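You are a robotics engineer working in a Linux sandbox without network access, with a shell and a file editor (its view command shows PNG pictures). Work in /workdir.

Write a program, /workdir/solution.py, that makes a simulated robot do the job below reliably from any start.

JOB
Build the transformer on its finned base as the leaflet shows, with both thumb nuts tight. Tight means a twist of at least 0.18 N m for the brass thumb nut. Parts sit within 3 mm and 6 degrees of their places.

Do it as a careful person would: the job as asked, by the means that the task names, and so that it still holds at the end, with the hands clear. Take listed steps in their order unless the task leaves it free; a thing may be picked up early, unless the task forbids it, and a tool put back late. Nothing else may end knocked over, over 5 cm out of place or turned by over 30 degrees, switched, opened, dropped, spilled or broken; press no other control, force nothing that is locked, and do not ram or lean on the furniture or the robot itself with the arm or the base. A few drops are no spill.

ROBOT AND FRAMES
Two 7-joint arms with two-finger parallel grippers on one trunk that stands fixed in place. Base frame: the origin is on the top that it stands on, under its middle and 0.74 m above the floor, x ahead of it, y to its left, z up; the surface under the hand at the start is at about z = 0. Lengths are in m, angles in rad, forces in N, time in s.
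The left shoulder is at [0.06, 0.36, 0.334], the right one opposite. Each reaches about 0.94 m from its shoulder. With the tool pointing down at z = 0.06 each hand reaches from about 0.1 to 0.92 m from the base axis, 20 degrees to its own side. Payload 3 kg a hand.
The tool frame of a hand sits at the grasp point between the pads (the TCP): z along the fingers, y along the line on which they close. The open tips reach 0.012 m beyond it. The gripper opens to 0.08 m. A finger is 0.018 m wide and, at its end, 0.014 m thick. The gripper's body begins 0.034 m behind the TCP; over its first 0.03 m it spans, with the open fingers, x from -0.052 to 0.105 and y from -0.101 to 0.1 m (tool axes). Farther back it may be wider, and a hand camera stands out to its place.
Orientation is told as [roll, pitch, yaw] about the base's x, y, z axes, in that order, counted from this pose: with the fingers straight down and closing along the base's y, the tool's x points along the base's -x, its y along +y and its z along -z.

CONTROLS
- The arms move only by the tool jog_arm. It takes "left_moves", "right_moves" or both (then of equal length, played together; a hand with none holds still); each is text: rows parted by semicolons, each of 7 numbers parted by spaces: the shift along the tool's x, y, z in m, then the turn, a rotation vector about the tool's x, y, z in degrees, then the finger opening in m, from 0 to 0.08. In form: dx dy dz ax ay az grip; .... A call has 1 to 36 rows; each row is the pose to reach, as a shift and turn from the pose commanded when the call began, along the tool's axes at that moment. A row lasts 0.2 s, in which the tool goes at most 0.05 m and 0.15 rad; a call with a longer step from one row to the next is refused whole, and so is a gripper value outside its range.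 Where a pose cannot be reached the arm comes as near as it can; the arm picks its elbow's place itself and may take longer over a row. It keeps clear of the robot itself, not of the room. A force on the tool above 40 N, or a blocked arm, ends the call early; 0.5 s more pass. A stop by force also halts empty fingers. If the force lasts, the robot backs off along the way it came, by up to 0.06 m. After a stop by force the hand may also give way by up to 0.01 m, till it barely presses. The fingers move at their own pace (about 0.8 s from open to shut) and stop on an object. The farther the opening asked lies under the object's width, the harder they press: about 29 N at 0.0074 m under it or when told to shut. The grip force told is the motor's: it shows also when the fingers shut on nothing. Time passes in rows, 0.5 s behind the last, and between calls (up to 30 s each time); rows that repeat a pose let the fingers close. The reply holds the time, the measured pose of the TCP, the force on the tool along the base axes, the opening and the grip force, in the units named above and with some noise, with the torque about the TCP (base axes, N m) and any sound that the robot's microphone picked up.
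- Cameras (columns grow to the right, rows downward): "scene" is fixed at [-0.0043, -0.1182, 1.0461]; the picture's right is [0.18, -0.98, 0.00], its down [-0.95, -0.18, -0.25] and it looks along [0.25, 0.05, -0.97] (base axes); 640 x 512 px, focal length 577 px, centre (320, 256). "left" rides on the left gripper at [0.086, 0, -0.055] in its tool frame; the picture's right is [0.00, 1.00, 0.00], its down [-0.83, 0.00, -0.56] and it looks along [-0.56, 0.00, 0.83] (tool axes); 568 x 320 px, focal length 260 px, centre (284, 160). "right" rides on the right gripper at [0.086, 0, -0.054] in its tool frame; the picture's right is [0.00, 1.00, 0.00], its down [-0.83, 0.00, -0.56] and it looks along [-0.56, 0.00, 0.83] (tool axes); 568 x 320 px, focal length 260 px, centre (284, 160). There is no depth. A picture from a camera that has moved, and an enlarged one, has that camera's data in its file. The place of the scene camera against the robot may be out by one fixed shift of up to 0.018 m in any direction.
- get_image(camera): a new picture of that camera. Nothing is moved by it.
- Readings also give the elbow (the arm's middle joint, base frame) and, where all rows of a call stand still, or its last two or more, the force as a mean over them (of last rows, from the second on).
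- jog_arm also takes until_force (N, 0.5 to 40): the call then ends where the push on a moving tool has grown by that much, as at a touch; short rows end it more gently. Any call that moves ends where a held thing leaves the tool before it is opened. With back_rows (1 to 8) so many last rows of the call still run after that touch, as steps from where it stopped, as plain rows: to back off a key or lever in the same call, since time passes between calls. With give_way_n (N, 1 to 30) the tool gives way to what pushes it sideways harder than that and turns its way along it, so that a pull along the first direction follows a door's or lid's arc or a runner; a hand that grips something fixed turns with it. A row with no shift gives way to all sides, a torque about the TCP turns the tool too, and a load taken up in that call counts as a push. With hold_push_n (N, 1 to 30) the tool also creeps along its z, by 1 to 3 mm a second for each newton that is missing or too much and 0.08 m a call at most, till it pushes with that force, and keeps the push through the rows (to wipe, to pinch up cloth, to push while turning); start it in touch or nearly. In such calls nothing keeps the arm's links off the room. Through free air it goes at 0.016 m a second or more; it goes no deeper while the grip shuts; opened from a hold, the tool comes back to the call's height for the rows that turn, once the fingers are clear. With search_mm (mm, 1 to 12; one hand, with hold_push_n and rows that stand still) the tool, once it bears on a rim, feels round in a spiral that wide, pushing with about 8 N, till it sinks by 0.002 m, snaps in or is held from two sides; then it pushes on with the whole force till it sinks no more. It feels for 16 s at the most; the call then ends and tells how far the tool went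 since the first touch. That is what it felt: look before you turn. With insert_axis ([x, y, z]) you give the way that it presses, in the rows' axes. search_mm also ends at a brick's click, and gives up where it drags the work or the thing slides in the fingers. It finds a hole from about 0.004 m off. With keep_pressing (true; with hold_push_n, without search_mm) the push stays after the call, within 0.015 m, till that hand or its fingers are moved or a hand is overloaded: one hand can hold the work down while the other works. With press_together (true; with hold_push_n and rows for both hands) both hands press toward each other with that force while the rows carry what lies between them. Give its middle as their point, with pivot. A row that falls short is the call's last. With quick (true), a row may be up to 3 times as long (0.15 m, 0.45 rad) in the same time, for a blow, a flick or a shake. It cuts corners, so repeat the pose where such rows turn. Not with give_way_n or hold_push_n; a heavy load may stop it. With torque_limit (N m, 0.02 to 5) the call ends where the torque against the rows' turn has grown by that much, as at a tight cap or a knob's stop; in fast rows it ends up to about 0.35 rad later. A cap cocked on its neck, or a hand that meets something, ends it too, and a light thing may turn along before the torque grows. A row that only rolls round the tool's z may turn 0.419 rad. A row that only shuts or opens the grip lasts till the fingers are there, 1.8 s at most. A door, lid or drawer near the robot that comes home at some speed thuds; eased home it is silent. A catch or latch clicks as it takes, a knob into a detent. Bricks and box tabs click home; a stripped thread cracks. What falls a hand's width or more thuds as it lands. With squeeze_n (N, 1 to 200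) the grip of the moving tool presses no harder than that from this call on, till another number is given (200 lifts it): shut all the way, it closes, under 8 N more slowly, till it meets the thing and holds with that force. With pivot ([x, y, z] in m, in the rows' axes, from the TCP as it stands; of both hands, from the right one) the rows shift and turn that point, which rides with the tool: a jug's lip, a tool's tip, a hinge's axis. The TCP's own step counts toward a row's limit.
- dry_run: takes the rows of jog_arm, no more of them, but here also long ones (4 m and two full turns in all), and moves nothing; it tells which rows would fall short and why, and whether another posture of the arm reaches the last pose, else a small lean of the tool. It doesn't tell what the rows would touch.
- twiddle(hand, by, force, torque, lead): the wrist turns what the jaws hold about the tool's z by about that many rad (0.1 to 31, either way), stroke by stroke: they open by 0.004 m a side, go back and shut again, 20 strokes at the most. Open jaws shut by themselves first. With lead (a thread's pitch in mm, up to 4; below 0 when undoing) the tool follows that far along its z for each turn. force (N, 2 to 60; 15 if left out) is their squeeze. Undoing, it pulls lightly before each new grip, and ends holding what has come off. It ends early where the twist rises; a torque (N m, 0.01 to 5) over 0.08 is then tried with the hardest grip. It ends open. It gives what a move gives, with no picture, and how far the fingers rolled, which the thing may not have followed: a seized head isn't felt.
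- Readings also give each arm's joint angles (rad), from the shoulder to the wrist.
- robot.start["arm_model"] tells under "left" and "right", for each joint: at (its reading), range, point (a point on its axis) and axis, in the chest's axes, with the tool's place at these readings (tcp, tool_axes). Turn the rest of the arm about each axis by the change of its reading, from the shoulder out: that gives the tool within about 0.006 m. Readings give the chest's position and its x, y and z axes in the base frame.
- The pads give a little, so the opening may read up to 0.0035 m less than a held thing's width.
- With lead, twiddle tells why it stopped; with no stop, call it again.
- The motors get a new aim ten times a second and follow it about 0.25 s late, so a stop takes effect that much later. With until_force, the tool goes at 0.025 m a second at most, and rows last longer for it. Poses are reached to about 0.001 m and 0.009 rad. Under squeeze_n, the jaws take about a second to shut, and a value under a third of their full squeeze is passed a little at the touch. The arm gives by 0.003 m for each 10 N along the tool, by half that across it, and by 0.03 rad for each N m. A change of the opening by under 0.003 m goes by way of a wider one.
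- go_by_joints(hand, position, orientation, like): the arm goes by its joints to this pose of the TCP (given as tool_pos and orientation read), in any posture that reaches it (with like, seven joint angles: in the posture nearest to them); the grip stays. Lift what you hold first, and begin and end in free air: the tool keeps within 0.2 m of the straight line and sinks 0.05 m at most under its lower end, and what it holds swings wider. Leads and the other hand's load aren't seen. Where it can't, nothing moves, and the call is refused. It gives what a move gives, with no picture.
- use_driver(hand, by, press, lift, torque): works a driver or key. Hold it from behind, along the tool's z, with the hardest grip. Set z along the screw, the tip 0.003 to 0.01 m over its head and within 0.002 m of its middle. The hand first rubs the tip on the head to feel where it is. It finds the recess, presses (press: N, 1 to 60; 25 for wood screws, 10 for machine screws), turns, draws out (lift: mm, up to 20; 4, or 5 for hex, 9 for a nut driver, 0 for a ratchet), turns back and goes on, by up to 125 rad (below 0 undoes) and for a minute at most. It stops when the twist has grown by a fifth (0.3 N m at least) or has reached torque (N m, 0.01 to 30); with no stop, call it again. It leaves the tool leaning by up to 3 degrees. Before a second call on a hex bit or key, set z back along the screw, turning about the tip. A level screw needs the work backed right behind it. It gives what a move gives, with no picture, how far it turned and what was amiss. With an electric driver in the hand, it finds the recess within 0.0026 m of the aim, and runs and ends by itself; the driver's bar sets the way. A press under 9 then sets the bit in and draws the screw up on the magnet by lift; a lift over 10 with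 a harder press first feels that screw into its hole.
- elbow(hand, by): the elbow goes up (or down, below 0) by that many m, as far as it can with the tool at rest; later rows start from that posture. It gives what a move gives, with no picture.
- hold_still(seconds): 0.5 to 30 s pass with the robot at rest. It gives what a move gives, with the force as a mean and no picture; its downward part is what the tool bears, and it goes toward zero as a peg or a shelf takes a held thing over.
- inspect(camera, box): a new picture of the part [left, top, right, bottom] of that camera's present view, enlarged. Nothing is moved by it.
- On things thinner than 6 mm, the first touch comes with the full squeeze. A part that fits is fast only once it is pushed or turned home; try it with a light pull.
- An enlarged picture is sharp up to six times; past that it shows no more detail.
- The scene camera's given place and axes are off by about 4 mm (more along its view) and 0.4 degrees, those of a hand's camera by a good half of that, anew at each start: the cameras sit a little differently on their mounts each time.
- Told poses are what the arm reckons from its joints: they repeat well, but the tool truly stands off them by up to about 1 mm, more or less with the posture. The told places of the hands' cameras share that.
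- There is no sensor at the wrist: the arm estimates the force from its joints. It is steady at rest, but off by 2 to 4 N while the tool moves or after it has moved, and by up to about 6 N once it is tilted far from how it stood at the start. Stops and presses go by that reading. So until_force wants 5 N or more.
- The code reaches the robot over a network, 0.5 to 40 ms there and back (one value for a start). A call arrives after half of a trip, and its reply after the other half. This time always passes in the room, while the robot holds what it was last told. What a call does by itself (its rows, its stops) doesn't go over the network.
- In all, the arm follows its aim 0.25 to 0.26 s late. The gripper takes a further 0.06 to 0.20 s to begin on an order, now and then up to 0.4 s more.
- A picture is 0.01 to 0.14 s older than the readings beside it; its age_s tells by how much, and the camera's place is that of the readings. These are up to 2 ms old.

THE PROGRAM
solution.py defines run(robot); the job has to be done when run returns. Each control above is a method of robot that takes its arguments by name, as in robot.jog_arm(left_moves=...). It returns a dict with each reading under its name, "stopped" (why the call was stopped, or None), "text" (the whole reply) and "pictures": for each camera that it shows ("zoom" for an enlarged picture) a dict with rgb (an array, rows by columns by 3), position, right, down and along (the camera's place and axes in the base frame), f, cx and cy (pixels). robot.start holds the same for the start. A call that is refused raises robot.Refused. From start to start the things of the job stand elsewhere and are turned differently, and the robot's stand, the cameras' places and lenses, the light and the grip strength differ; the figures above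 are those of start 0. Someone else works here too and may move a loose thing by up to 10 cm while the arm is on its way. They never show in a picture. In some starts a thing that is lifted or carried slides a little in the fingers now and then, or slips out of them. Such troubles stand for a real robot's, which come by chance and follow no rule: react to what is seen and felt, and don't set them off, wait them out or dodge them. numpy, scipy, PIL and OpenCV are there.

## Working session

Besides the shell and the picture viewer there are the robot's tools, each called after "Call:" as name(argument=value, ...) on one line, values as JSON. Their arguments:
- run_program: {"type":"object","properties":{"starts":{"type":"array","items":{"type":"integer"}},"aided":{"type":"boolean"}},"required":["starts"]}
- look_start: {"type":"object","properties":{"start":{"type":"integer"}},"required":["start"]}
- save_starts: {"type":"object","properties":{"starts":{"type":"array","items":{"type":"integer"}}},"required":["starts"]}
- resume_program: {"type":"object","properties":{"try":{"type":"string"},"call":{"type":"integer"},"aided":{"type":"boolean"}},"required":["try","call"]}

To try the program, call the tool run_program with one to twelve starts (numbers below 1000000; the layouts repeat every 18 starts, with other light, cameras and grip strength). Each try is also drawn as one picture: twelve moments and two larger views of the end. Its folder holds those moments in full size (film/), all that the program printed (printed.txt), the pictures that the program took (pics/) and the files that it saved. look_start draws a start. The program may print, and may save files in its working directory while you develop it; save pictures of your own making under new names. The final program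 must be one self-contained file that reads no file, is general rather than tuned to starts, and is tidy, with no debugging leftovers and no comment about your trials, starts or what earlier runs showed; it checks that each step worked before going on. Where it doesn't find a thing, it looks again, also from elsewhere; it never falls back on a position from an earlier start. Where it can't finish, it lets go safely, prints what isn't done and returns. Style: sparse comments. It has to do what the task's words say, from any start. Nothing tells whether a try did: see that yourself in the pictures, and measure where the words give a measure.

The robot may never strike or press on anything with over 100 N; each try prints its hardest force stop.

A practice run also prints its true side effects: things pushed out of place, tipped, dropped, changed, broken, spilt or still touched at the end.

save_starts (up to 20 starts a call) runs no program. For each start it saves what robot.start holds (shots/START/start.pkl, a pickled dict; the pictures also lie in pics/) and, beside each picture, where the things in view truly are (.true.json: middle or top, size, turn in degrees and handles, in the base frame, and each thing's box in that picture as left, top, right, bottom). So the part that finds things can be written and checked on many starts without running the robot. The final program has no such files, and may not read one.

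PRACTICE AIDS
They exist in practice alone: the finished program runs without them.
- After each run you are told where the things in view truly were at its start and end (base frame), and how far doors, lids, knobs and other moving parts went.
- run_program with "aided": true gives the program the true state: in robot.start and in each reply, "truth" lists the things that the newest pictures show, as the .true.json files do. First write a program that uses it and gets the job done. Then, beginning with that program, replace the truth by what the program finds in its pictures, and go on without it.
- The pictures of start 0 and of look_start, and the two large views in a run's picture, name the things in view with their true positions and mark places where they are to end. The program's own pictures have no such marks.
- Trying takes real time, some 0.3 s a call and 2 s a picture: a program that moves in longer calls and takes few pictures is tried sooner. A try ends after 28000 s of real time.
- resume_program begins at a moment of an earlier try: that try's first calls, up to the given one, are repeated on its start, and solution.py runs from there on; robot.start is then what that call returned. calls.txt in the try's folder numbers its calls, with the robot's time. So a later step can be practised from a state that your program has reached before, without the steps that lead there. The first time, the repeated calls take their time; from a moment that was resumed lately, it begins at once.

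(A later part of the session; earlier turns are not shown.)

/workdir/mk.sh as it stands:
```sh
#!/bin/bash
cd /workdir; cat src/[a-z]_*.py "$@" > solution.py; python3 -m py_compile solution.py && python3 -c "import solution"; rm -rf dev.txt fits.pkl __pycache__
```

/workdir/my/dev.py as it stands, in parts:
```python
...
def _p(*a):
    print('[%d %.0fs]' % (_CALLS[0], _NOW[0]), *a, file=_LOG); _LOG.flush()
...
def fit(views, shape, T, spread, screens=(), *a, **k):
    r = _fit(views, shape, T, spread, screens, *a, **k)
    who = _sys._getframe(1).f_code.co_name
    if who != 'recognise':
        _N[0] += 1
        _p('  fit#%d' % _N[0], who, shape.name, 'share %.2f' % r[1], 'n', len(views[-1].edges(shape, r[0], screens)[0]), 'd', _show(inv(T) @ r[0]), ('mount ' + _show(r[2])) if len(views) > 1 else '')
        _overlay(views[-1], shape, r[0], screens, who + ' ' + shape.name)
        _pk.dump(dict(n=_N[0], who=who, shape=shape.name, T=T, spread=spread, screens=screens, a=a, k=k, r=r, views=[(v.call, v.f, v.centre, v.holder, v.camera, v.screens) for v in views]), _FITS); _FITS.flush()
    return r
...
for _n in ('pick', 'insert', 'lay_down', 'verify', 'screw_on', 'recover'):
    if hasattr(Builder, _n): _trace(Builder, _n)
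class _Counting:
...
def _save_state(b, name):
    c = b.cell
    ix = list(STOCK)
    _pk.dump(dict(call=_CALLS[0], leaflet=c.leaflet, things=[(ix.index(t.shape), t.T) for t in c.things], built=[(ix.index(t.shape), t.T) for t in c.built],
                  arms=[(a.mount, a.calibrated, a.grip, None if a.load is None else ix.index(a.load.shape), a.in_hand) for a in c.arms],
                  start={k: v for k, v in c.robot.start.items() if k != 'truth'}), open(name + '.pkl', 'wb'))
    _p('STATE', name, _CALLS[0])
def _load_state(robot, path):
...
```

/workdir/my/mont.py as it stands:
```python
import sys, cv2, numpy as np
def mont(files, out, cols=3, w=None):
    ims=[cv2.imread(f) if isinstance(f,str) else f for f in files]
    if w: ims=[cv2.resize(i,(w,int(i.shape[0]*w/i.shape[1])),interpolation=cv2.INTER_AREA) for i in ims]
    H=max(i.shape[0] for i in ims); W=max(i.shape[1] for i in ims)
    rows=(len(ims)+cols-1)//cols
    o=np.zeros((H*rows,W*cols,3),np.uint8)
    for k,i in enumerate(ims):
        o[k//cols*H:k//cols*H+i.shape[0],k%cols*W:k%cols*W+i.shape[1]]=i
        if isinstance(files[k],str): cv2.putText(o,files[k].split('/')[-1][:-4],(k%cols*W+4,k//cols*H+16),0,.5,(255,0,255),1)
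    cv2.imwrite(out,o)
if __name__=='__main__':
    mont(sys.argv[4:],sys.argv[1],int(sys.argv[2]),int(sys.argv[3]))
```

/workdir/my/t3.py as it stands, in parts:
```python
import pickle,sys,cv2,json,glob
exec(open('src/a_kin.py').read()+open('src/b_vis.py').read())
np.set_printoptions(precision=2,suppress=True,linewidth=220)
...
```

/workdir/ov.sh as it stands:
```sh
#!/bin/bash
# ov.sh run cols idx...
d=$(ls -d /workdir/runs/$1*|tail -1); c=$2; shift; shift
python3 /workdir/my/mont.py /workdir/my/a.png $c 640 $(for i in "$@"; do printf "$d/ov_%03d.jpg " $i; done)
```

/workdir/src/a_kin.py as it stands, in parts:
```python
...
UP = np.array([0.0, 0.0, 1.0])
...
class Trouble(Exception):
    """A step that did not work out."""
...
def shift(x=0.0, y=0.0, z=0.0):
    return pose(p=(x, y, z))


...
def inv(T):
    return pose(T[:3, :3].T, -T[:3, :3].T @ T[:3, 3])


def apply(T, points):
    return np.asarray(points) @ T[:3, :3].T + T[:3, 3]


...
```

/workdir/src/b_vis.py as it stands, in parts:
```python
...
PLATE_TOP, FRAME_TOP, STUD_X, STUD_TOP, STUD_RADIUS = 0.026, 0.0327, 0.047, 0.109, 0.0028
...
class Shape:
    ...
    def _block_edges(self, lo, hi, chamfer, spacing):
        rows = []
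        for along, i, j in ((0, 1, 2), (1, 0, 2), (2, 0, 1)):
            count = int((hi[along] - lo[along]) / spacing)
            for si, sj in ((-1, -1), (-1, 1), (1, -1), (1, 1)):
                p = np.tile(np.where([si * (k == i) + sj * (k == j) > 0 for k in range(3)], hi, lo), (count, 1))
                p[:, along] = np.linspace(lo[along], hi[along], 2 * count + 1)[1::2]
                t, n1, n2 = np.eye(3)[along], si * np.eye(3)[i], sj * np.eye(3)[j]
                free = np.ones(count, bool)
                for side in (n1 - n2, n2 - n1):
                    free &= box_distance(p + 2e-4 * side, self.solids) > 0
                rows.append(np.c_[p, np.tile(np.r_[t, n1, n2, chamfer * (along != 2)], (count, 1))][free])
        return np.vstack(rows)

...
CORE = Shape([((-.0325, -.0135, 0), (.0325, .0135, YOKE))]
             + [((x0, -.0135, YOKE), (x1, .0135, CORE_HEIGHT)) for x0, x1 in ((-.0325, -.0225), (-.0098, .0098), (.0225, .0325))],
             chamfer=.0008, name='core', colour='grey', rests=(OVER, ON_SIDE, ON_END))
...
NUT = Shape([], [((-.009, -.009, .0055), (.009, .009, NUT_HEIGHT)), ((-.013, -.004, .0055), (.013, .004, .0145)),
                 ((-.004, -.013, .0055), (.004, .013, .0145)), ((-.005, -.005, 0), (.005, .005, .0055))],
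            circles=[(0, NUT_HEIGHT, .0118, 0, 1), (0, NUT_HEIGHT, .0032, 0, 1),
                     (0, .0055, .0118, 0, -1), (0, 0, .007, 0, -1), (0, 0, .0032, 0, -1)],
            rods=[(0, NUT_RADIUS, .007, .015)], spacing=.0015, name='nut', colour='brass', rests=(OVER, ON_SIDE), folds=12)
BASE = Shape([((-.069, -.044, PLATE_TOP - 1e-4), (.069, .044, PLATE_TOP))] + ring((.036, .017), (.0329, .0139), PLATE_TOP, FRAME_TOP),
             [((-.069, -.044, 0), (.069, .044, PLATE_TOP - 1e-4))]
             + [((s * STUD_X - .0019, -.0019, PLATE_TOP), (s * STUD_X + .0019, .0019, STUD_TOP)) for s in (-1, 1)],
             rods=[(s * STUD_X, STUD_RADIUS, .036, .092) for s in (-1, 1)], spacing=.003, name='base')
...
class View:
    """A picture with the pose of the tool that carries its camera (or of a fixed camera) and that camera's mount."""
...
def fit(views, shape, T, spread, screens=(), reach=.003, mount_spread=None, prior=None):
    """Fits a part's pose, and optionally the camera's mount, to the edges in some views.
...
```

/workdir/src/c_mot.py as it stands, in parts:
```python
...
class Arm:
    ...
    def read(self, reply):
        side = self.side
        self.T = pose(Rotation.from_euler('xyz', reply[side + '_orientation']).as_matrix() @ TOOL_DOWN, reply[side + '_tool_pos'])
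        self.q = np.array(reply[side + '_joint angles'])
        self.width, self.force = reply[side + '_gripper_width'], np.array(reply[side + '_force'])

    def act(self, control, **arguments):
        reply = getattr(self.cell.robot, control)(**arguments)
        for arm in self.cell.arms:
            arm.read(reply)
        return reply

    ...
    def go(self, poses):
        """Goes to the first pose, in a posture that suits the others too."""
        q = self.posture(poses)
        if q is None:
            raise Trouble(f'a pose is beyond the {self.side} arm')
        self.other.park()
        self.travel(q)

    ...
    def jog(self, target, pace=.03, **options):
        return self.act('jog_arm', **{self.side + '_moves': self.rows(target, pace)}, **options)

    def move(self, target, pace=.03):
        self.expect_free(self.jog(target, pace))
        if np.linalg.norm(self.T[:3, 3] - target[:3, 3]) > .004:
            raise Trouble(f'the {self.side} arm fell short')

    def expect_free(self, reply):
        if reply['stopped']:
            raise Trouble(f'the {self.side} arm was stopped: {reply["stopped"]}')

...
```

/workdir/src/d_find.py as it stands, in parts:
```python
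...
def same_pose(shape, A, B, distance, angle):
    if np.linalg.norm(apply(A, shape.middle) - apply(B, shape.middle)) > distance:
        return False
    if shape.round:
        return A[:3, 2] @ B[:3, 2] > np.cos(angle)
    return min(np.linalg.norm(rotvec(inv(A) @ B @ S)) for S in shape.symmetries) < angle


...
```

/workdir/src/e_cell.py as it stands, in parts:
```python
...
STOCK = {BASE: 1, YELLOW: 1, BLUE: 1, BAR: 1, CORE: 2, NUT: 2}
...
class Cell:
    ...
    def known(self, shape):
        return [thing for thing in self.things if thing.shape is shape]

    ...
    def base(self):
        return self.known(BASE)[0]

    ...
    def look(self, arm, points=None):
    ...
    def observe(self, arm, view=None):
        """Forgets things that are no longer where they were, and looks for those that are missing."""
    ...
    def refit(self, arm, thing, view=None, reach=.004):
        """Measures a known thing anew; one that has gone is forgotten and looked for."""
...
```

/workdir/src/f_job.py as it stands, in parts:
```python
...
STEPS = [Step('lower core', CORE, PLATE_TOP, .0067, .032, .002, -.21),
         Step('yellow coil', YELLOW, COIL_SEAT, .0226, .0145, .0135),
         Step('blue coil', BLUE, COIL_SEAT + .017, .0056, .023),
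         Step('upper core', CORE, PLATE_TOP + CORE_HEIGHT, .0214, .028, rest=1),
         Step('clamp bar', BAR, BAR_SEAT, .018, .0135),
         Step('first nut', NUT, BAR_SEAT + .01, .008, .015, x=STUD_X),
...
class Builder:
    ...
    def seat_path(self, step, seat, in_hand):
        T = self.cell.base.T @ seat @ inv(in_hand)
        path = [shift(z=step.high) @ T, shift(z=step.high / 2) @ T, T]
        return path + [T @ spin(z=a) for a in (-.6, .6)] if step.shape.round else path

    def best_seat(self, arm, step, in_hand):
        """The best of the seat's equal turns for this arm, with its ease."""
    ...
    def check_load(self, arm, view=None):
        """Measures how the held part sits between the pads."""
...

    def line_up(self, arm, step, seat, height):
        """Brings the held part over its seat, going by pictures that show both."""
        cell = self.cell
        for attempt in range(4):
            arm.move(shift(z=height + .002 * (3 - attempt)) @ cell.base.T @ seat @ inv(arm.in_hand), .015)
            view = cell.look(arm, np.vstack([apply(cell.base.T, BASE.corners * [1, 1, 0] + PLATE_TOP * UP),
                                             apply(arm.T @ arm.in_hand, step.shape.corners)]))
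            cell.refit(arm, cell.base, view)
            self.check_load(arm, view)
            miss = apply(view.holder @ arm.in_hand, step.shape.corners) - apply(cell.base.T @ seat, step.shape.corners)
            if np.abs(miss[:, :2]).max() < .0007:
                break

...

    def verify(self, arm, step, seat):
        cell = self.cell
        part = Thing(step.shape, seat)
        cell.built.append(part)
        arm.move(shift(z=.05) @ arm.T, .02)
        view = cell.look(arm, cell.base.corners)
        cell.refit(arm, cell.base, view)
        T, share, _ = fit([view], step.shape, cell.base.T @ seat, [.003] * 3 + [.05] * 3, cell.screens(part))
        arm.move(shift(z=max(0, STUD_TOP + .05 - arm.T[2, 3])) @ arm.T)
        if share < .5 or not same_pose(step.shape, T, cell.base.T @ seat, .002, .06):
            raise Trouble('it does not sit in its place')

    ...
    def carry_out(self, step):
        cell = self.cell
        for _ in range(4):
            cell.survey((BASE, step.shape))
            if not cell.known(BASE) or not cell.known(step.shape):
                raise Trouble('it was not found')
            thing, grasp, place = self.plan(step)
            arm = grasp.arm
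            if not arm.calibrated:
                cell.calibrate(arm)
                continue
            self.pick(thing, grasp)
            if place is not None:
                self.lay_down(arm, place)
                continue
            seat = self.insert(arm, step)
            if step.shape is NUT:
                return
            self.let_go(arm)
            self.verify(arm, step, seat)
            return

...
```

```bash
cd /workdir; d=$(ls -d runs/*|tail -1); echo $d; cut -c1-250 $d/dev.txt | head -120
```

```text
runs/016_start9
[20 0s] >> plan lower core
[20 0s] << plan ('left', '[335.4 29.9 -1.7|-0.1 0.2 64.4]', 'tool', '[336.3 31.9 30.3|0.1 -12.2 -115.6]', 0.14, np.float64(3.51), None) cpu 0.1
[20 0s] >> calibrate left
[31 27s]   recognise#1 base [192. -87.  25.] [191.6 -89.2 -0.8|-0.1 0.0 154.9]
[31 27s]   fit#2 calibrate base share 0.76 n 446 d [-0.6 -0.5 1.6|0.1 -0.1 -0.3] mount [-0.3 1.5 -1.8|0.1 -0.2 0.3]
[31 27s]   fit#3 calibrate base share 0.76 n 442 d [-0.0 -0.1 0.4|0.0 -0.0 -0.1] mount [0.4 0.3 -0.3|0.0 -0.1 0.1]
[31 27s] << calibrate [0.1 1.8 -2.1|0.1 -0.2 0.4] base [192.4 -89.0 1.2|-0.0 -0.0 154.5] cpu 0.6
[31 27s] >> pick  
[35 31s]   fit#4 refit core share 0.87 n 195 d [-0.6 -0.7 2.1|-0.1 -0.1 -0.3] 
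[36 33s] left jog_arm move<pick  p [340.6  37.1  66.1] err [0.8 -0.4 -0.5|-0.2 0.1 -0.1] w 51.2 F [-0.4  1.2 -1.5]  
[37 33s]   fit#5 refit core share 0.89 n 177 d [0.1 0.2 0.4|-0.1 -0.2 -0.0] 
[38 34s] left jog_arm move<pick  p [337.3  35.   50.3] err [-0.8 0.5 -0.1|-0.1 -0.4 -0.0] w 51.2 F [ 1.2  0.6 -2. ]  
[39 36s] left jog_arm pick<g {'until_force': 8} p [336.9  31.   33.5] err [0.5 -0.1 0.7|-0.2 0.1 -0.1] w 51.2 F [ 0.2  0.2 -3.3]  
[40 37s] left jog_arm set_grip<pick  p [337.1  30.7  33.5] err [0.2 -0.3 0.0|0.4 0.1 0.1] w 26.8 F [ 0.7  1.2 -2.9]  
[41 39s] left jog_arm move<pick  p [348.9  55.5 170.5] err [-0.8 0.1 -0.1|0.0 0.0 0.0] w 26.8 F [ 0.2 -1.5 -3.4]  
[42 39s]   fit#6 check_load core share 0.88 n 136 d [0.0 0.2 -2.5|-0.2 -0.7 -0.2] 
[44 41s]   fit#7 refit base share 0.78 n 373 d [-1.1 0.3 1.2|0.2 0.1 0.2] 
[45 41s]   fit#8 check_load core share 0.91 n 136 d [-0.3 -0.1 0.1|-0.1 0.1 0.1] 
[45 41s] STATE over 45
[45 41s] ===== push (0, 0)
[46 43s] left jog_arm move<line_up  p [195.5 -90.2  79. ] err [-0.1 0.6 -0.2|0.0 0.1 0.2] w 26.8 F [-1.   0.1 -2.7]  
[47 43s]   fit#9 refit base share 0.86 n 227 d [0.8 -0.6 -0.9|0.1 -0.0 -0.1] 
[47 43s]   fit#10 check_load core share 0.84 n 100 d [-1.1 0.1 -0.3|0.0 0.3 -0.1] 
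[48 44s] left jog_arm move<line_up  p [195.4 -90.3  76.3] err [-0.5 -0.0 -0.4|0.2 0.4 -0.2] w 26.8 F [-1.7  0.4 -2.9]  
[49 44s]   fit#11 refit base share 0.82 n 216 d [-0.1 0.4 -0.2|0.1 0.0 -0.0] 
[49 44s]   fit#12 check_load core share 0.83 n 102 d [0.0 -0.0 -0.0|-0.0 -0.0 -0.0] 
[50 45s] left jog_arm move<line_up  p [196.2 -91.   74.9] err [0.3 -0.4 0.4|-0.2 -0.3 -0.3] w 26.8 F [-0.9  1.2 -2.6]  
[51 45s]   fit#13 refit base share 0.85 n 216 d [0.2 0.1 0.2|0.1 -0.0 -0.0] 
[51 45s]   fit#14 check_load core share 0.85 n 100 d [0.0 0.0 0.0|-0.0 -0.1 -0.1] 
[52 46s] left jog_arm move<line_up  p [196.3 -90.   72.5] err [0.5 0.6 -0.2|0.1 -0.3 0.1] w 26.8 F [-0.1 -0.2 -3.2]  
[53 46s]   fit#15 refit base share 0.77 n 194 d [-0.2 -0.1 0.2|0.1 -0.0 -0.0] 
[53 46s]   fit#16 check_load core share 0.79 n 101 d [-0.0 -0.0 0.1|0.0 0.2 0.1] 
[54 48s] left jog_arm run<<module> {'until_force': 7} p [194.9 -90.3  66.5] err [-1.0 0.1 6.5|-0.1 0.2 0.3] w 26.8 F [ 0.4  0.1 -4.2] stopped in row 6 (left hand): the force on the tool changed by as much as was asked; the commanded pose now li 
[55 50s] left jog_arm run<<module> {'until_force': 22} p [196.8 -90.8  61.5] err [0.9 -0.4 4.5|0.1 0.2 -0.0] w 26.8 F [ 1.2 -0.5 -1.1] stopped in row 6 (left hand): the force on the tool passed its limit at 40 N (the readings are from after the  
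[55 50s] LEFT -1.5
[56 51s] left jog_arm run<<module>  p [196.  -91.5  81. ] err [-0.8 -0.7 -0.5|-0.0 -0.1 0.0] w 26.8 F [ 0.6  2.  -4.2]  
[56 51s] ===== push (0.001, 0)
[57 52s] left jog_arm move<line_up  p [196.2 -90.   79.2] err [0.3 0.4 0.5|0.0 0.1 -0.1] w 26.8 F [ 0.3  1.6 -2.7]  
[58 52s]   fit#17 refit base share 0.82 n 202 d [-2.6 0.2 -0.1|0.1 -0.0 -0.1] 
[58 52s]   fit#18 check_load core share 0.86 n 94 d [-0.3 -0.0 0.5|-0.1 0.2 -0.2] 
[59 53s] left jog_arm move<line_up  p [198.6 -91.8  76.3] err [0.3 -0.1 0.1|0.2 -0.1 -0.2] w 26.8 F [-0.4  1.3 -2.1]  
[60 53s]   fit#19 refit base share 0.81 n 199 d [-0.1 0.2 -0.2|0.1 -0.0 -0.0] 
[60 53s]   fit#20 check_load core share 0.82 n 101 d [0.2 0.0 -0.2|0.0 -0.4 -0.0] 
[61 56s] left jog_arm run<<module> {'until_force': 7} p [197.  -91.5  65.8] err [-0.6 -0.1 6.4|-0.0 0.0 0.4] w 26.8 F [ 0.  -0.1 -3.8] stopped in row 8 (left hand): the force on the tool changed by as much as was asked; the commanded pose now li 
[62 57s] left jog_arm run<<module> {'until_force': 22} p [198.2 -91.1  61.4] err [0.6 0.3 5.0|0.0 0.1 -0.0] w 26.8 F [-3.3  4.9 14.9]  
[62 57s] LEFT -1.0
[63 59s] left jog_arm run<<module>  p [198.2 -91.9  76.2] err [0.0 -0.8 -5.2|-0.0 -0.1 -0.2] w 26.8 F [-1.  -0.2 -4.3]  
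[63 59s] ===== push (-0.001, 0)
[64 60s] left jog_arm move<line_up  p [198.4 -91.6  77.4] err [-0.1 0.3 -0.7|-0.0 0.0 -0.3] w 26.8 F [-0.6  0.  -3.5]  
[65 60s]   fit#21 refit base share 0.86 n 198 d [-0.7 -0.1 -0.0|0.1 -0.0 0.1] 
[65 60s]   fit#22 check_load core share 0.85 n 93 d [-0.2 0.0 0.1|-0.0 0.3 -0.1] 
[66 61s] left jog_arm move<line_up  p [199.  -91.3  76.8] err [-0.2 0.7 0.8|-0.2 0.0 0.2] w 26.8 F [ 0.1  0.7 -2.9]  
[67 61s]   fit#23 refit base share 0.86 n 225 d [0.1 0.5 0.4|0.1 -0.1 0.0] 
[67 61s]   fit#24 check_load core share 0.83 n 99 d [0.1 -0.1 -0.1|-0.1 -0.3 0.1] 
[68 62s] left jog_arm move<line_up  p [199.4 -93.2  73.8] err [0.3 -0.9 -0.7|0.2 -0.1 0.3] w 26.8 F [-0.5  0.5 -2.6]  
[69 62s]   fit#25 refit base share 0.84 n 211 d [0.1 0.1 -0.4|0.1 -0.0 -0.1] 
[69 62s]   fit#26 check_load core share 0.84 n 100 d [-0.0 0.0 0.0|-0.0 0.0 0.0] 
[70 63s] left jog_arm move<line_up  p [199.1 -91.9  72.4] err [0.1 0.4 0.4|0.1 -0.1 -0.2] w 26.8 F [-0.8  0.8 -2.6]  
[71 63s]   fit#27 refit base share 0.79 n 212 d [0.2 0.0 0.2|0.1 -0.0 0.0] 
[71 63s]   fit#28 check_load core share 0.80 n 102 d [0.0 -0.0 -0.0|0.0 -0.0 -0.0] 
[72 65s] left jog_arm run<<module> {'until_force': 7} p [198.5 -91.9  66.6] err [-1.3 0.6 7.1|-0.3 -0.1 -0.2] w 26.8 F [-1.1  0.9 -2.1] stopped in row 6 (left hand): the force on the tool changed by as much as was asked; the commanded pose now li 
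[73 67s] left jog_arm run<<module> {'until_force': 22} p [199.7 -92.4  61.4] err [-0.1 0.1 4.9|-0.2 0.2 -0.0] w 26.8 F [-6.6  6.6 15.9]  
[73 67s] LEFT -1.1
[74 69s] left jog_arm run<<module>  p [200.8 -92.9  76.4] err [1.1 -0.5 -5.0|0.0 0.0 0.3] w 26.8 F [ 0.2  0.3 -4.6]  
[74 69s] ===== push (0, 0.001)
[75 70s] left jog_arm move<line_up  p [198.6 -92.   77.5] err [-0.3 0.1 -0.7|0.3 0.2 -0.2] w 26.8 F [ 1.4  0.1 -4.3]  
[76 70s]   fit#29 refit base share 0.78 n 205 d [-2.7 0.1 -0.1|0.1 -0.0 0.2] 
[76 70s]   fit#30 check_load core share 0.85 n 98 d [-0.2 0.0 -0.0|0.1 0.0 0.1] 
[77 71s] left jog_arm move<line_up  p [201.1 -93.1  76.8] err [-0.3 0.1 0.7|0.1 -0.4 0.2] w 26.8 F [-0.1  0.2 -4.1]  
[78 71s]   fit#31 refit base share 0.88 n 220 d [0.1 0.1 0.2|0.1 -0.0 0.0] 
[78 71s]   fit#32 check_load core share 0.84 n 101 d [0.0 0.0 0.1|-0.1 0.1 -0.1] 
[79 73s] left jog_arm run<<module> {'until_force': 7} p [200.5 -93.4  66.4] err [-0.4 0.6 6.8|0.0 -0.3 0.1] w 26.8 F [ 1.5  1.7 -3.1] stopped in row 7 (left hand): the force on the tool changed by as much as was asked; the commanded pose now li 
[80 74s] left jog_arm run<<module> {'until_force': 22} p [200.6 -93.5  65.5] err [-0.3 0.5 8.9|-0.0 0.1 -0.2] w 26.8 F [ 0.2  1.7 -2. ] stopped in row 5 (left hand): the force on the tool changed by as much as was asked; the commanded pose now li 
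[80 74s] LEFT 2.9
[81 76s] left jog_arm run<<module>  p [201.2 -93.7  85.9] err [0.6 -0.2 0.4|-0.0 0.0 0.1] w 26.8 F [ 1.1 -0.9 -3.1]  
[81 76s] ===== hold (0, 0)
[82 77s] left jog_arm move<line_up  p [201.3 -93.4  78. ] err [0.0 -0.3 -0.3|-0.1 -0.0 -0.1] w 26.8 F [ 1.1 -0.1 -2.3]  
[83 77s]   fit#33 refit base share 0.85 n 198 d [-0.6 0.1 -0.2|0.1 -0.0 -0.0] 
[83 77s]   fit#34 check_load core share 0.84 n 100 d [-0.0 0.0 0.1|0.1 0.0 -0.0] 
[84 78s] left jog_arm move<line_up  p [202.1 -93.3  76.7] err [0.2 0.0 0.7|-0.0 -0.0 -0.1] w 26.8 F [ 1.1 -0.3 -2.3]  
[85 78s]   fit#35 refit base share 0.86 n 221 d [0.0 0.3 0.2|0.1 0.0 0.0] 
[85 78s]   fit#36 check_load core share 0.83 n 101 d [0.0 0.0 -0.0|0.0 -0.0 -0.0] 
[86 80s] left jog_arm run<<module> {'until_force': 7} p [201.1 -93.2  65.7] err [-0.7 0.2 6.2|0.0 0.0 -0.3] w 26.8 F [-1.7 -0.1 -1. ] stopped in row 8 (left hand): the force on the tool changed by as much as was asked; the commanded pose now li 
[87 81s] left jog_arm run<<module> {'hold_push_n': 15, 'give_way_n': 2} p [201.  -92.8  61.1] err [-0.1 0.4 -4.6|-0.0 -0.1 0.1] w 26.8 F [0.5 1.  4.3]  
[87 81s] time: 81.1
left_tool_pos: [0.201, -0.0928, 0.0611]
left_orientation: [-0.005, -0.211, 2.707]
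left_force: [0.5, 1.0, 4.3]
left_mean force: [-0.62, 1.15, 3.62]
left_wrist_torque: [0.05, -0.02, -0.02]
left_gripper_width: 0.0268
left_finger_force: 24.0
left_joint angles: [0.419, 0.522, 0.75, 2.353, -0.3
[87 81s] LEFT -1.4
[88 83s] left jog_arm run<<module>  p [199.9 -92.4  79. ] err [-1.1 0.4 -2.1|0.0 0.1 0.0] w 26.8 F [-0.1  1.9 -3.1]  
[88 83s] ===== search (0, 0)
[89 84s] left jog_arm move<line_up  p [201.7 -93.5  78. ] err [-0.1 -0.1 -0.2|-0.0 -0.1 0.4] w 26.8 F [-0.4  1.2 -2.4]  
[90 84s]   fit#37 refit base share 0.82 n 220 d [0.1 -0.1 -0.1|0.1 0.0 -0.1] 
[90 84s]   fit#38 check_load core share 0.83 n 101 d [-0.2 -0.1 0.1|-0.0 0.2 0.0] 
[91 86s] left jog_arm run<<module> {'until_force': 7} p [201.8 -92.4  65.8] err [-0.0 0.8 6.5|0.1 0.2 -0.0] w 26.8 F [ 0.4  0.4 -2.2] stopped in row 9 (left hand): the force on the tool changed by as much as was asked; the commanded pose now li 
[92 104s] left jog_arm run<<module> {'hold_push_n': 15, 'search_mm': 3, 'insert_axis': [0.2113930501202891, 0.004886985311636123, 0.9773889173381313]} p [204.8 -92.4  60.6] err [3.0 0.0 -5.2|-0.3 0.0 -0.2] w 26.8 F [-3.9  3.9  4.3]  
[92 104s] time: 104.2
left_tool_pos: [0.2048, -0.0924, 0.0606]
left_orientation: [0.0, -0.211, 2.702]
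left_force: [-3.9, 3.9, 4.3]
left_mean force: [-0.89, 1.33, 4.84]
left_wrist_torque: [-0.13, -0.21, 0.1]
left_gripper_width: 0.0268
left_finger_force: 24.1
left_joint angles: [0.393, 0.534, 0.764, 2.349, -0.412, 0.604, -2.101]
left_elbow: [0.2338, 0.226, 0.5762]
right_tool_pos: [0.1671, -0.7437, 0.442]
right_orientation: [-0.002, -0.138, -1.3]
right_force: [0.1, 2.4, 1.2]
right_mean force: [0.42, 1.79, -0
[92 104s] LEFT -1.7
[93 106s] left jog_arm run<<module>  p [206.  -93.4  78.6] err [1.2 -1.0 -2.0|0.0 0.0 0.0] w 26.8 F [-0.8  0.6 -3.4]  
[93 106s] ===== search (0.0015, 0.0015)
[94 107s] left jog_arm move<line_up  p [202.  -92.7  78.3] err [0.2 0.5 0.3|-0.1 -0.2 0.2] w 26.8 F [ 0.3  0.5 -3. ]  
[95 107s]   fit#39 refit base share 0.63 n 224 d [0.6 -1.8 0.2|-0.0 0.1 -0.2] 
```

```bash
cd /workdir; python3 - <<'EOF'
s=open('src/f_job.py').read()
a=s.index("    def line_up("); b=s.index("    def verify(")
s=s[:a]+'''    def sight(self, arm, seat):
        """How far the held part's corners are from their seat, by one picture that shows both."""
        cell, corners = self.cell, arm.load.shape.corners
        view = cell.look(arm, np.vstack([apply(cell.base.T, BASE.corners * [1, 1, 0] + PLATE_TOP * UP),
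                                         apply(arm.T @ arm.in_hand, corners)]))
        cell.refit(arm, cell.base, view)
        self.check_load(arm, view)
        return apply(view.holder @ arm.in_hand, corners) - apply(cell.base.T @ seat, corners)

    def line_up(self, arm, seat, height):
        for attempt in range(4):
            arm.move(shift(z=height + .0025 * (3 - attempt)) @ self.cell.base.T @ seat @ inv(arm.in_hand), .015)
            if np.abs(self.sight(arm, seat)[:, :2]).max() < .0009:
                break

    def insert(self, arm, step):
        cell = self.cell
        seat = self.best_seat(arm, step, arm.in_hand)[0]
        if seat is None:
            raise Trouble('the seat is out of reach with this grip')
        arm.go(self.seat_path(step, seat, arm.in_hand))
        cell.observe(arm)
        if not cell.known(BASE):
            raise Trouble('the base has been moved')
        cell.refit(arm, cell.base, reach=.006)
        self.check_load(arm)
        for attempt in range(3):
            self.line_up(arm, seat, step.entry + .003)
            target = cell.base.T @ seat @ inv(arm.in_hand)
            arm.jog(shift(z=step.entry - .006) @ target, .002, until_force=6)
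            arm.press(12, 4 + int(step.entry / .003), give_way_n=2)
            left = self.sight(arm, seat)[:, 2]
            _p('LEFT', left * 1e3, (arm.T[2, 3] - target[2, 3]) * 1e3)
            if left.max() < (.0015 if step.shape is not NUT else step.entry):
                return seat
            arm.jog(shift(z=step.entry + .008 - left.min()) @ arm.T, .004)
        raise Trouble('it does not go in')

'''+s[b:]
s=s.replace('''            if step.shape is NUT:
                return
''','''            if step.shape is NUT:
                return
''')
open('src/f_job.py','w').write(s)
s=open('src/c_mot.py').read()
s=s.replace('''    def expect_free(''','''    def press(self, force, rows, **options):
        still = '; '.join(['0 0 0 0 0 0 %.5f' % self.grip] * rows)
        return self.act('jog_arm', **{self.side + '_moves': still}, hold_push_n=force, **options)

    def expect_free(''')
open('src/c_mot.py','w').write(s)
EOF
sed -i "s/if hasattr(Builder, _n): _trace(Builder, _n)/if hasattr(Builder, _n): _trace(Builder, _n)\n_press = Arm.press\ndef _press2(self, *a, **k):\n    self._target = self.T\n    return _press(self, *a, **k)\nArm.press = _press2/" my/dev.py
cat > my/p1.py <<'EOF'

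def run(robot):
    b = _load_state(robot, '/workdir/runs/015_start9/state0.pkl')
    for k, step in enumerate(STEPS[:6]):
        _save_state(b, 'state%d' % k)
        try: b.carry_out(step)
        except Trouble as e:
            print('trouble', step.name, e); return
    _save_state(b, 'state_end')
EOF
./mk.sh my/dev.py my/p1.py
```

```text
(no output)
```

Call:
resume_program(try="015_start9", call=20, aided=true)

```text
start 9: the program ran to its end; ended at 51 s after 33 calls; force stops 0; side effects: none; picture: runs/017_start9/film.png
truly, at the start (base frame, m): transformer base middle [0.192, -0.089, 0.055], turned 155.0 degrees; ferrite core middle [0.336, 0.029, 0.016], turned 64.0 degrees; wound coil middle [0.341, 0.124, 0.009], turned -38.0 degrees; wound coil middle [0.452, 0.344, 0.014], turned -74.0 degrees; ferrite core middle [0.32, -0.18, 0.016], turned -82.0 degrees; clamp bar middle [0.303, -0.266, 0.005], turned -159.0 degrees; brass thumb nut middle [0.423, -0.016, 0.008], turned -18.0 degrees; brass thumb nut middle [0.369, -0.056, 0.008], turned 134.0 degrees; leaflet middle [0.584, 0.025, 0.133], turned -98.0 degrees
truly, at the end (base frame, m): transformer base middle [0.192, -0.089, 0.055], turned 155.0 degrees; ferrite core middle [0.192, -0.088, 0.042], turned -25.0 degrees; wound coil middle [0.341, 0.124, 0.009], turned -38.0 degrees; wound coil middle [0.452, 0.344, 0.014], turned -74.0 degrees; ferrite core middle [0.32, -0.18, 0.016], turned -82.0 degrees; clamp bar middle [0.303, -0.266, 0.005], turned -159.0 degrees; brass thumb nut middle [0.423, -0.016, 0.008], turned -18.0 degrees; brass thumb nut middle [0.369, -0.056, 0.008], turned 134.0 degrees; leaflet middle [0.584, 0.025, 0.133], turned -98.0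 degrees
trouble lower core the left arm fell short
```

```bash
cd /workdir; d=$(ls -d runs/*|tail -1); echo $d; grep -v "move<" $d/dev.txt | cut -c1-190 | sed -n 14,120p
```

```text
runs/017_start9
[39 36s] left jog_arm pick<g {'until_force': 8} p [336.1  30.9  32.8] err [-0.1 -0.4 0.1|-0.0 -0.1 0.3] w 51.2 F [ 0.1  0.4 -3. ]  
[40 37s] left jog_arm set_grip<pick  p [336.2  30.9  32.9] err [0.1 0.0 0.1|0.0 0.0 0.0] w 26.8 F [ 0.3  0.3 -2.5]  
[42 39s]   fit#6 check_load core share 0.86 n 132 d [-0.2 0.6 0.0|-0.2 0.0 -0.3] 
[42 39s] >> insert left lower core
[45 41s]   fit#7 refit base share 0.72 n 372 d [-0.7 -0.4 1.2|0.2 0.1 -0.1] 
[46 41s]   fit#8 check_load core share 0.96 n 133 d [-0.3 0.0 -3.0|0.1 -0.6 0.2] 
[48 43s]   fit#9 refit base share 0.86 n 227 d [0.3 -0.1 -0.9|0.1 -0.0 0.1] 
[48 43s]   fit#10 check_load core share 0.84 n 99 d [-1.1 -0.0 -0.3|0.0 0.3 0.1] 
[49 46s] left jog_arm insert<g {'until_force': 6} p [194.6 -90.6  66.2] err [-1.2 -0.1 2.7|0.2 -0.1 -0.2] w 26.8 F [ 0.3  0.6 -2.6] stopped in row 10 (left hand): the force on the tool chang
[50 48s] left jog_arm insert<g {'hold_push_n': 12, 'give_way_n': 2} p [193.9 -89.7  61.8] err [-0.7 0.9 -4.4|0.1 -0.3 -0.0] w 26.8 F [0.7 0.1 9.3]  
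[51 48s]   fit#11 refit base share 0.78 n 201 d [0.1 -0.1 0.0|0.0 0.0 -0.0] 
[51 48s]   fit#12 check_load core share 0.88 n 77 d [-0.3 -0.0 0.2|-0.1 0.5 -0.1] 
[51 48s] LEFT [-0.72 -0.72 -0.54 -0.54 -1.07 -1.07 -0.89 -0.89] -1.0421090202251613
[52 49s] left jog_arm set_grip<let_go  p [193.9 -89.6  61.9] err [0.0 0.1 0.1|0.1 -0.0 0.1] w 40.8 F [-0.8 -0.2 -1.1]  
[52 49s] >> verify left lower core 
[53 51s] !! verify the left arm fell short
```

```bash
cd /workdir; tail -3 runs/017_start9/dev.txt | cut -c1-200; python3 - <<'EOF'
s=open('src/c_mot.py').read()
s=s.replace('''        self.expect_free(self.jog(target, pace))
        if np.linalg.norm(self.T[:3, 3] - target[:3, 3]) > .004:
            raise Trouble(f'the {self.side} arm fell short')
''','''        for _ in range(2):
            self.expect_free(self.jog(target, pace))
            if np.linalg.norm(self.T[:3, 3] - target[:3, 3]) < .003:
                return
        raise Trouble(f'the {self.side} arm fell short')
''')
open('src/c_mot.py','w').write(s)
EOF
./mk.sh my/dev.py my/p1.py
```

```text
[52 49s] >> verify left lower core 
[53 51s] left jog_arm move<verify  p [192.2 -88.1 107.4] err [-1.7 1.5 -4.5|0.3 -0.0 -0.1] w 40.8 F [ 0.8  1.4 -2.4]  
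[53 51s] !! verify the left arm fell short
```

Call:
resume_program(try="015_start9", call=20, aided=true)

```text
start 9: the program ran to its end; ended at 54 s after 38 calls; force stops 0; side effects: none; picture: runs/018_start9/film.png
truly, at the start (base frame, m): transformer base middle [0.192, -0.089, 0.055], turned 155.0 degrees; ferrite core middle [0.336, 0.029, 0.016], turned 64.0 degrees; wound coil middle [0.341, 0.124, 0.009], turned -38.0 degrees; wound coil middle [0.452, 0.344, 0.014], turned -74.0 degrees; ferrite core middle [0.32, -0.18, 0.016], turned -82.0 degrees; clamp bar middle [0.303, -0.266, 0.005], turned -159.0 degrees; brass thumb nut middle [0.423, -0.016, 0.008], turned -18.0 degrees; brass thumb nut middle [0.369, -0.056, 0.008], turned 134.0 degrees; leaflet middle [0.584, 0.025, 0.133], turned -98.0 degrees
truly, at the end (base frame, m): transformer base middle [0.192, -0.089, 0.055], turned 155.0 degrees; ferrite core middle [0.192, -0.089, 0.042], turned -25.0 degrees; wound coil middle [0.341, 0.124, 0.009], turned -38.0 degrees; wound coil middle [0.452, 0.344, 0.014], turned -74.0 degrees; ferrite core middle [0.32, -0.18, 0.016], turned -82.0 degrees; clamp bar middle [0.303, -0.266, 0.005], turned -159.0 degrees; brass thumb nut middle [0.423, -0.016, 0.008], turned -18.0 degrees; brass thumb nut middle [0.369, -0.056, 0.008], turned 134.0 degrees; leaflet middle [0.584, 0.025, 0.133], turned -98.0 degrees
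trouble lower core it does not sit in its place
```

```bash
cd /workdir; d=$(ls -d runs/*|tail -1); echo $d; grep -v "move<" $d/dev.txt | cut -c1-170 | sed -n '28,$p' | head -110
```

```text
runs/018_start9
[53 48s] LEFT [-0.43 -0.43 -0.44 -0.44 -0.96 -0.96 -0.96 -0.96] -1.3202520189400797
[54 50s] left jog_arm set_grip<let_go  p [193.2 -89.3  58.3] err [0.0 0.2 0.1|0.0 0.0 0.0] w 40.8 F [-0.2 -0.3 -1.1]  
[54 50s] >> verify left lower core 
[57 52s]   fit#15 refit base share 0.78 n 283 d [-0.3 -0.0 0.7|-0.1 0.1 -0.0] 
[57 52s]   fit#16 verify core share 0.82 n 153 d [-2.9 0.4 -2.7|0.6 0.5 0.3] 
[58 54s] !! verify it does not sit in its place
```

```bash
cd /workdir; ./ov.sh 018 2 13 14 15 16
```

```text
(no output)
```

View /workdir/my/a.png

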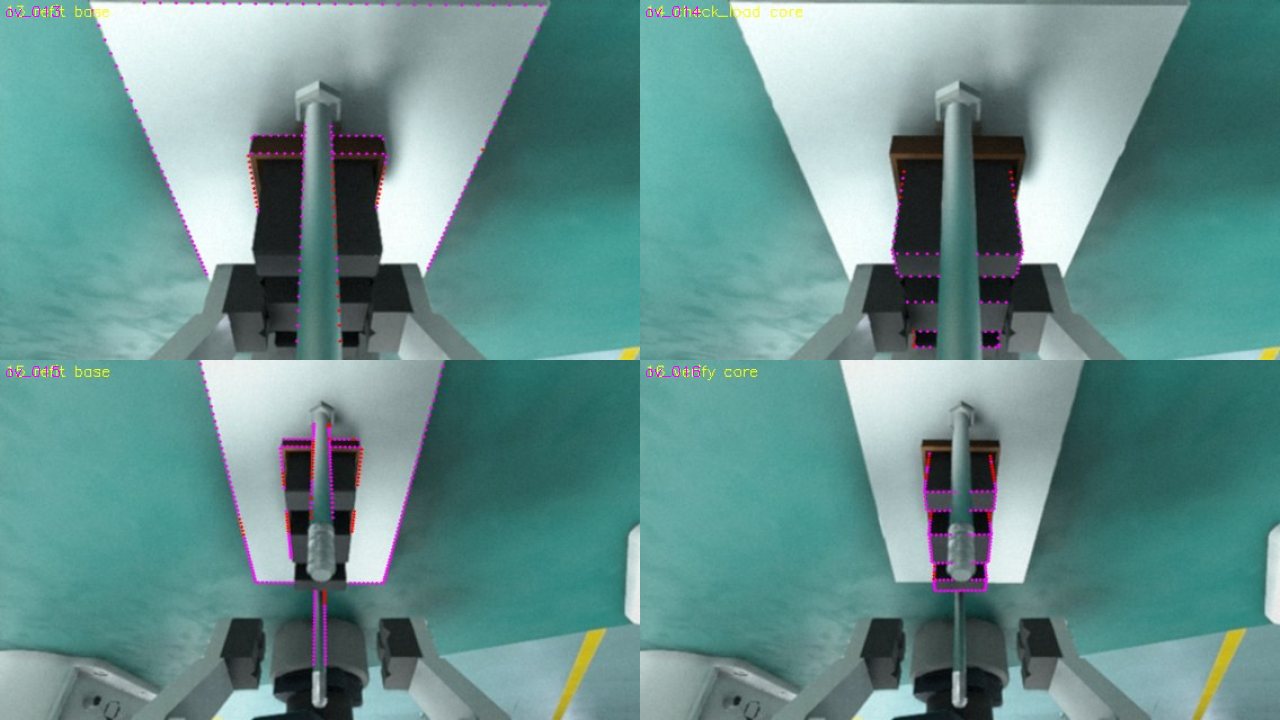

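```bash
cd /workdir; cat > my/replay.py <<'EOF'
import pickle,sys,json,time,glob,os
exec(''.join(open('/workdir/src/'+f).read() for f in sorted(os.listdir('/workdir/src'))))
sys.path.insert(0,'/workdir/my'); from mont import mont
np.set_printoptions(precision=2,suppress=True,linewidth=220)
SH={s.name:s for s in STOCK}
def show(T): return '[%.2f %.2f %.2f|%.2f %.2f %.2f]' % (*T[:3, 3] * 1e3, *np.degrees(Rotation.from_matrix(T[:3, :3]).as_euler('xyz')))
def load(run):
    d=sorted(glob.glob('/workdir/runs/%s*'%run))[-1]; out={}
    f=open(d+'/fits.pkl','rb')
    while True:
        try: e=pickle.load(f)
        except EOFError: break
        e['dir']=d; out[e['n']]=e
    return out
def views(e):
    V=[]
    for call,f,c,holder,camera,screens in e['views']:
        fn=glob.glob(e['dir']+'/pics/%03d_*.png'%(call+e.get('off',1)))
        v=View(dict(rgb=cv2.imread(fn[0])[:,:,::-1].copy(),f=f,cx=c[0]+.5,cy=c[1]+.5),holder,inv(holder)@camera,screens); V.append(v)
    return V
EOF
ls runs/018_start9/pics | grep png | tr '\n' ' '; cat > my/t6.py <<'EOF'
exec(open('my/replay.py').read())
F=load('018'); 
for n in (13,14,15,16): print(n,F[n]['views'][0][:2])
im=cv2.imread(sorted(glob.glob('runs/018_start9/pics/*.png'))[-1]); print(im.shape)
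for y in (100,120,135): print(y, im[y,245:265,1], im[y,305:325,1])
EOF
python3 my/t6.py
```

```text
024_zoom.png 027_zoom.png 030_zoom.png 032_zoom.png 037_zoom.png 041_left.png 042_zoom.png 044_zoom.png 050_zoom.png 053_left.png 054_zoom.png 055_zoom.png 057_left.png 059_zoom.png 063_zoom.png 068_left.png 13 (53, 318.5)
14 (53, 318.5)
15 (57, 259.8)
16 (57, 259.8)
(320, 568, 3)
100 [164 160 157 155 156 146 118  83  65  44  27  28  29  27  29  29  27  28  30  31] [ 25  25  28  26  27  30  29  27  31  38  49  70 122 164 175 173 169 173 173 175]
120 [174 169 167 163 162 162 156 135  97  82  82  83  83  79  78  80  81  80  79  80] [ 70  72  69  67  69  74  72  75  70  73 120 179 200 196 197 198 198 201 200 200]
135 [189 189 189 186 181 178 172 171 168 149 102  58  43  26  11  12  14  16  12  11] [  9  12  10   8  12  29  48  88 154 206 217 214 212 214 214 214 211 213 216 217]
```

```bash
cd /workdir; python3 - <<'EOF'
s=open('my/dev.py').read()
s=s.replace("views=[(v.call, v.f,","views=[(cv2.imencode('.png', v.rgb)[1], v.f,")
open('my/dev.py','w').write(s)
s=open('my/replay.py').read()
s=s.replace('''        fn=glob.glob(e['dir']+'/pics/%03d_*.png'%(call+e.get('off',1)))\n''','').replace("cv2.imread(fn[0])[:,:,::-1].copy()","cv2.imdecode(call,1)")
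open('my/replay.py','w').write(s)
s=open('src/f_job.py').read()
s=s.replace("same_pose(step.shape, T, cell.base.T @ seat, .002, .06)","same_pose(step.shape, T, cell.base.T @ seat, .006, .06)")
open('src/f_job.py','w').write(s)
EOF
./mk.sh my/dev.py my/p1.py
```

```text
(no output)
```

Call:
resume_program(try="015_start9", call=20, aided=true)

```text
start 9: the program ran to its end; ended at 64 s after 47 calls; force stops 0; side effects: none; picture: runs/019_start9/film.png
truly, at the start (base frame, m): transformer base middle [0.192, -0.089, 0.055], turned 155.0 degrees; ferrite core middle [0.336, 0.029, 0.016], turned 64.0 degrees; wound coil middle [0.341, 0.124, 0.009], turned -38.0 degrees; wound coil middle [0.452, 0.344, 0.014], turned -74.0 degrees; ferrite core middle [0.32, -0.18, 0.016], turned -82.0 degrees; clamp bar middle [0.303, -0.266, 0.005], turned -159.0 degrees; brass thumb nut middle [0.423, -0.016, 0.008], turned -18.0 degrees; brass thumb nut middle [0.369, -0.056, 0.008], turned 134.0 degrees; leaflet middle [0.584, 0.025, 0.133], turned -98.0 degrees
truly, at the end (base frame, m): transformer base middle [0.192, -0.088, 0.055], turned 155.0 degrees; ferrite core middle [0.191, -0.089, 0.042], turned -25.0 degrees; wound coil middle [0.372, 0.103, 0.009], turned -26.0 degrees; wound coil middle [0.452, 0.344, 0.014], turned -74.0 degrees; ferrite core middle [0.32, -0.18, 0.016], turned -82.0 degrees; clamp bar middle [0.303, -0.266, 0.005], turned -159.0 degrees; brass thumb nut middle [0.423, -0.016, 0.008], turned -18.0 degrees; brass thumb nut middle [0.369, -0.056, 0.008], turned 134.0 degrees; leaflet middle [0.584, 0.025, 0.133], turned -98.0 degrees
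trouble yellow coil the left arm was stopped: stopped in row 8 (left hand): the held thing left the tool; the commanded pose is now the measured one
```

```bash
cd /workdir; d=$(ls -d runs/*|tail -1); echo $d; grep -v "move<\|set_grip\|>>" $d/dev.txt | cut -c1-150 | sed -n '22,$p' | head -110
```

```text
runs/019_start9
[53 48s] LEFT [-0.66 -0.66 -0.62 -0.62 -0.87 -0.87 -0.84 -0.84] -1.253985723033625
[57 52s]   fit#15 refit base share 0.74 n 286 d [-0.5 -0.0 0.7|0.0 0.2 0.0] 
[57 52s]   fit#16 verify core share 0.80 n 151 d [-2.9 -0.4 -2.6|-0.1 0.3 0.3] 
[58 54s] STATE state1 58
[58 54s] << plan ('left', '[339.5 125.6 1.7|-0.0 -0.1 141.7]', 'tool', '[350.1 117.2 16.2|-0.0 -0.1 141.7]', 0.14, np.float64(3.34), None) cpu 0.0
[61 56s]   fit#17 refit yellow coil share 0.92 n 196 d [-2.6 -0.2 0.2|0.0 0.2 -0.3] 
[63 57s]   fit#18 refit yellow coil share 0.89 n 236 d [0.5 0.3 -0.8|-0.0 0.2 -0.0] 
[65 60s] left jog_arm pick<g {'until_force': 8} p [351.5 115.5  15.7] err [-0.2 -0.3 0.1|-0.3 0.3 -0.2] w 75.6 F [0.2 1.3 0.3]  
[67 64s] TEXT time: 63.8 | left joints allow a turn about the tool's z of: [0.349, -5.934] | stopped in row 8 (left hand): the held thing left the too
[67 64s] !! pick the left arm was stopped: stopped in row 8 (left hand): the held thing left the tool; the commanded pose is now the measured one
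```

```bash
cd /workdir; tail -6 runs/019_start9/dev.txt | cut -c1-260; cat > my/t6.py <<'EOF'
exec(open('my/replay.py').read())
F=load('019')
def lin(v,g):
    v.image=cv2.GaussianBlur((255*(v.rgb/255.)**g).astype(np.float32),(0,0),.7)
for g in (1,1.5,2.2):
    print('gamma',g)
    for n,e in F.items():
        V=views(e)
        for v in V: lin(v,g)
        T,sh,dm=fit(V,SH[e['shape']],e['T'],e['spread'],e['screens'],*e['a'],**e['k'])
        if n in (2,3,5,7,8,9,10,13,14,15,16,18): print(n,e['who'],e['shape'],'%.2f'%sh,show(T),show(dm) if len(V)>1 else '')
EOF
python3 my/t6.py
```

```text
[64 59s] left jog_arm move<pick  p [351.9 116.5  33.5] err [0.2 0.7 -0.1|0.2 -0.2 0.2] w 75.6 F [-1.1 -0.4 -1.6]  
[65 60s] left jog_arm pick<g {'until_force': 8} p [351.5 115.5  15.7] err [-0.2 -0.3 0.1|-0.3 0.3 -0.2] w 75.6 F [0.2 1.3 0.3]  
[66 62s] left jog_arm set_grip<pick  p [351.5 115.5  15.8] err [0.0 0.0 0.1|-0.0 -0.0 -0.1] w 52.0 F [0.2 1.3 0.1]  
[67 64s] left jog_arm move<pick  p [351.7 116.2 150.6] err [-0.3 -0.1 -5.2|-0.3 -0.2 0.1] w 0.0 F [ 0.1  1.5 -1.4] stopped in row 8 (left hand): the held thing left the tool; the commanded pose is now the measured one 
[67 64s] TEXT time: 63.8 | left joints allow a turn about the tool's z of: [0.349, -5.934] | stopped in row 8 (left hand): the held thing left the tool; the commanded pose is now the measured one
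[67 64s] !! pick the left arm was stopped: stopped in row 8 (left hand): the held thing left the tool; the commanded pose is now the measured one
gamma 1
2 calibrate base 0.76 [192.36 -88.97 0.39|-0.05 -0.09 154.75] [-0.35 1.69 -1.74|0.17 -0.11 0.21]
3 calibrate base 0.76 [192.38 -88.92 0.76|-0.05 -0.11 154.66] [0.28 0.34 -0.31|0.03 -0.06 0.08]
5 refit core 0.90 [335.67 29.24 0.64|-0.08 -0.28 64.23] 
7 refit base 0.79 [193.54 -89.19 1.91|0.10 0.16 154.48] 
8 check_load core 0.93 [191.29 -89.10 139.87|-0.03 0.11 -25.36] 
9 refit base 0.87 [192.84 -88.93 1.50|0.11 0.03 154.61] 
10 check_load core 0.86 [193.69 -87.99 45.13|0.02 0.12 -25.82] 
13 refit base 0.78 [192.38 -88.66 1.18|0.03 0.08 154.65] 
14 check_load core 0.87 [190.41 -88.06 26.43|0.07 0.19 -25.43] 
15 refit base 0.74 [192.81 -88.82 1.86|0.03 0.16 154.69] 
16 verify core 0.80 [189.89 -87.81 25.30|-0.09 0.25 -24.99] 
18 refit yellow coil 0.89 [341.17 124.20 1.07|-0.01 0.19 141.42] 
gamma 1.5
2 calibrate base 0.79 [192.35 -88.99 0.41|-0.03 -0.06 154.87] [-0.55 1.30 -1.81|0.09 -0.06 0.13]
3 calibrate base 0.80 [192.38 -88.94 0.73|-0.03 -0.08 154.78] [0.07 -0.07 -0.33|-0.06 -0.01 0.00]
5 refit core 0.89 [335.66 29.22 0.63|-0.07 -0.25 64.23] 
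7 refit base 0.81 [193.46 -89.17 1.66|0.10 0.19 154.49] 
8 check_load core 0.96 [191.37 -89.17 139.89|-0.02 0.08 -25.30] 
9 refit base 0.89 [192.83 -88.92 1.45|0.10 0.03 154.62] 
10 check_load core 0.88 [193.94 -88.19 45.04|0.02 -0.10 -25.70] 
13 refit base 0.84 [192.37 -88.65 1.15|0.09 0.08 154.67] 
14 check_load core 0.85 [190.55 -88.19 26.45|0.07 0.16 -25.33] 
15 refit base 0.82 [192.68 -88.74 1.76|0.06 0.16 154.71] 
16 verify core 0.81 [189.98 -88.09 25.39|-0.52 0.27 -25.02] 
18 refit yellow coil 0.91 [341.16 124.22 1.05|-0.00 0.19 141.42] 
gamma 2.2
2 calibrate base 0.85 [192.41 -88.98 0.56|-0.06 -0.06 154.82] [-0.35 1.27 -1.92|0.04 -0.10 0.18]
3 calibrate base 0.85 [192.43 -88.94 0.86|-0.06 -0.07 154.76] [0.18 -0.17 -0.42|-0.11 -0.03 0.03]
5 refit core 0.83 [335.64 29.19 0.63|-0.07 -0.20 64.27] 
7 refit base 0.92 [193.28 -89.12 1.28|0.09 0.20 154.51] 
8 check_load core 0.96 [191.52 -89.30 139.92|-0.03 0.06 -25.21] 
9 refit base 0.90 [192.80 -88.90 1.37|0.09 0.04 154.63] 
10 check_load core 0.87 [194.24 -88.40 45.11|0.00 -0.15 -25.58] 
13 refit base 0.86 [192.35 -88.63 1.10|0.07 0.08 154.67] 
14 check_load core 0.79 [190.87 -88.35 26.48|0.05 0.04 -25.31] 
15 refit base 0.89 [192.56 -88.67 1.60|0.05 0.15 154.74] 
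16 verify core 0.81 [190.47 -88.27 25.76|-0.47 0.19 -25.10] 
18 refit yellow coil 0.92 [341.13 124.26 1.01|-0.01 0.18 141.41] 
```

```bash
cd /workdir; cat >> my/t6.py <<'EOF'
print('---- vertical chamfer')
src=open('src/b_vis.py').read().replace("chamfer * (along != 2)","chamfer")
exec(src)
for n in (5,8,10,14,16):
    e=F[n]; V=views(e)
    for v in V: lin(v,2.2)
    T,sh,dm=fit(V,CORE,e['T'],e['spread'],e['screens'],*e['a'],**e['k']); print(n,e['who'],e['shape'],'%.2f'%sh,show(T))
ims=[cv2.resize(views(F[n])[0].rgb[:,:,::-1],None,fx=1.7,fy=1.7,interpolation=cv2.INTER_CUBIC) for n in (5,6,17,18)]
ims[0]=(255*(ims[0]/255.)**.6).astype(np.uint8);ims[1]=(255*(ims[1]/255.)**.6).astype(np.uint8)
mont(ims,'my/a.png',2)
EOF
python3 my/t6.py | tail -6
```

```text
---- vertical chamfer
5 refit core 0.74 [335.60 29.27 0.67|0.00 -0.20 64.36]
8 check_load core 0.94 [191.91 -89.48 140.10|0.01 -0.05 -25.19]
10 check_load core 0.89 [194.93 -88.72 45.40|0.01 -0.30 -25.59]
14 check_load core 0.71 [191.62 -88.71 26.77|0.02 -0.15 -25.30]
16 verify core 0.79 [190.68 -88.33 25.85|-0.41 0.08 -25.13]
```

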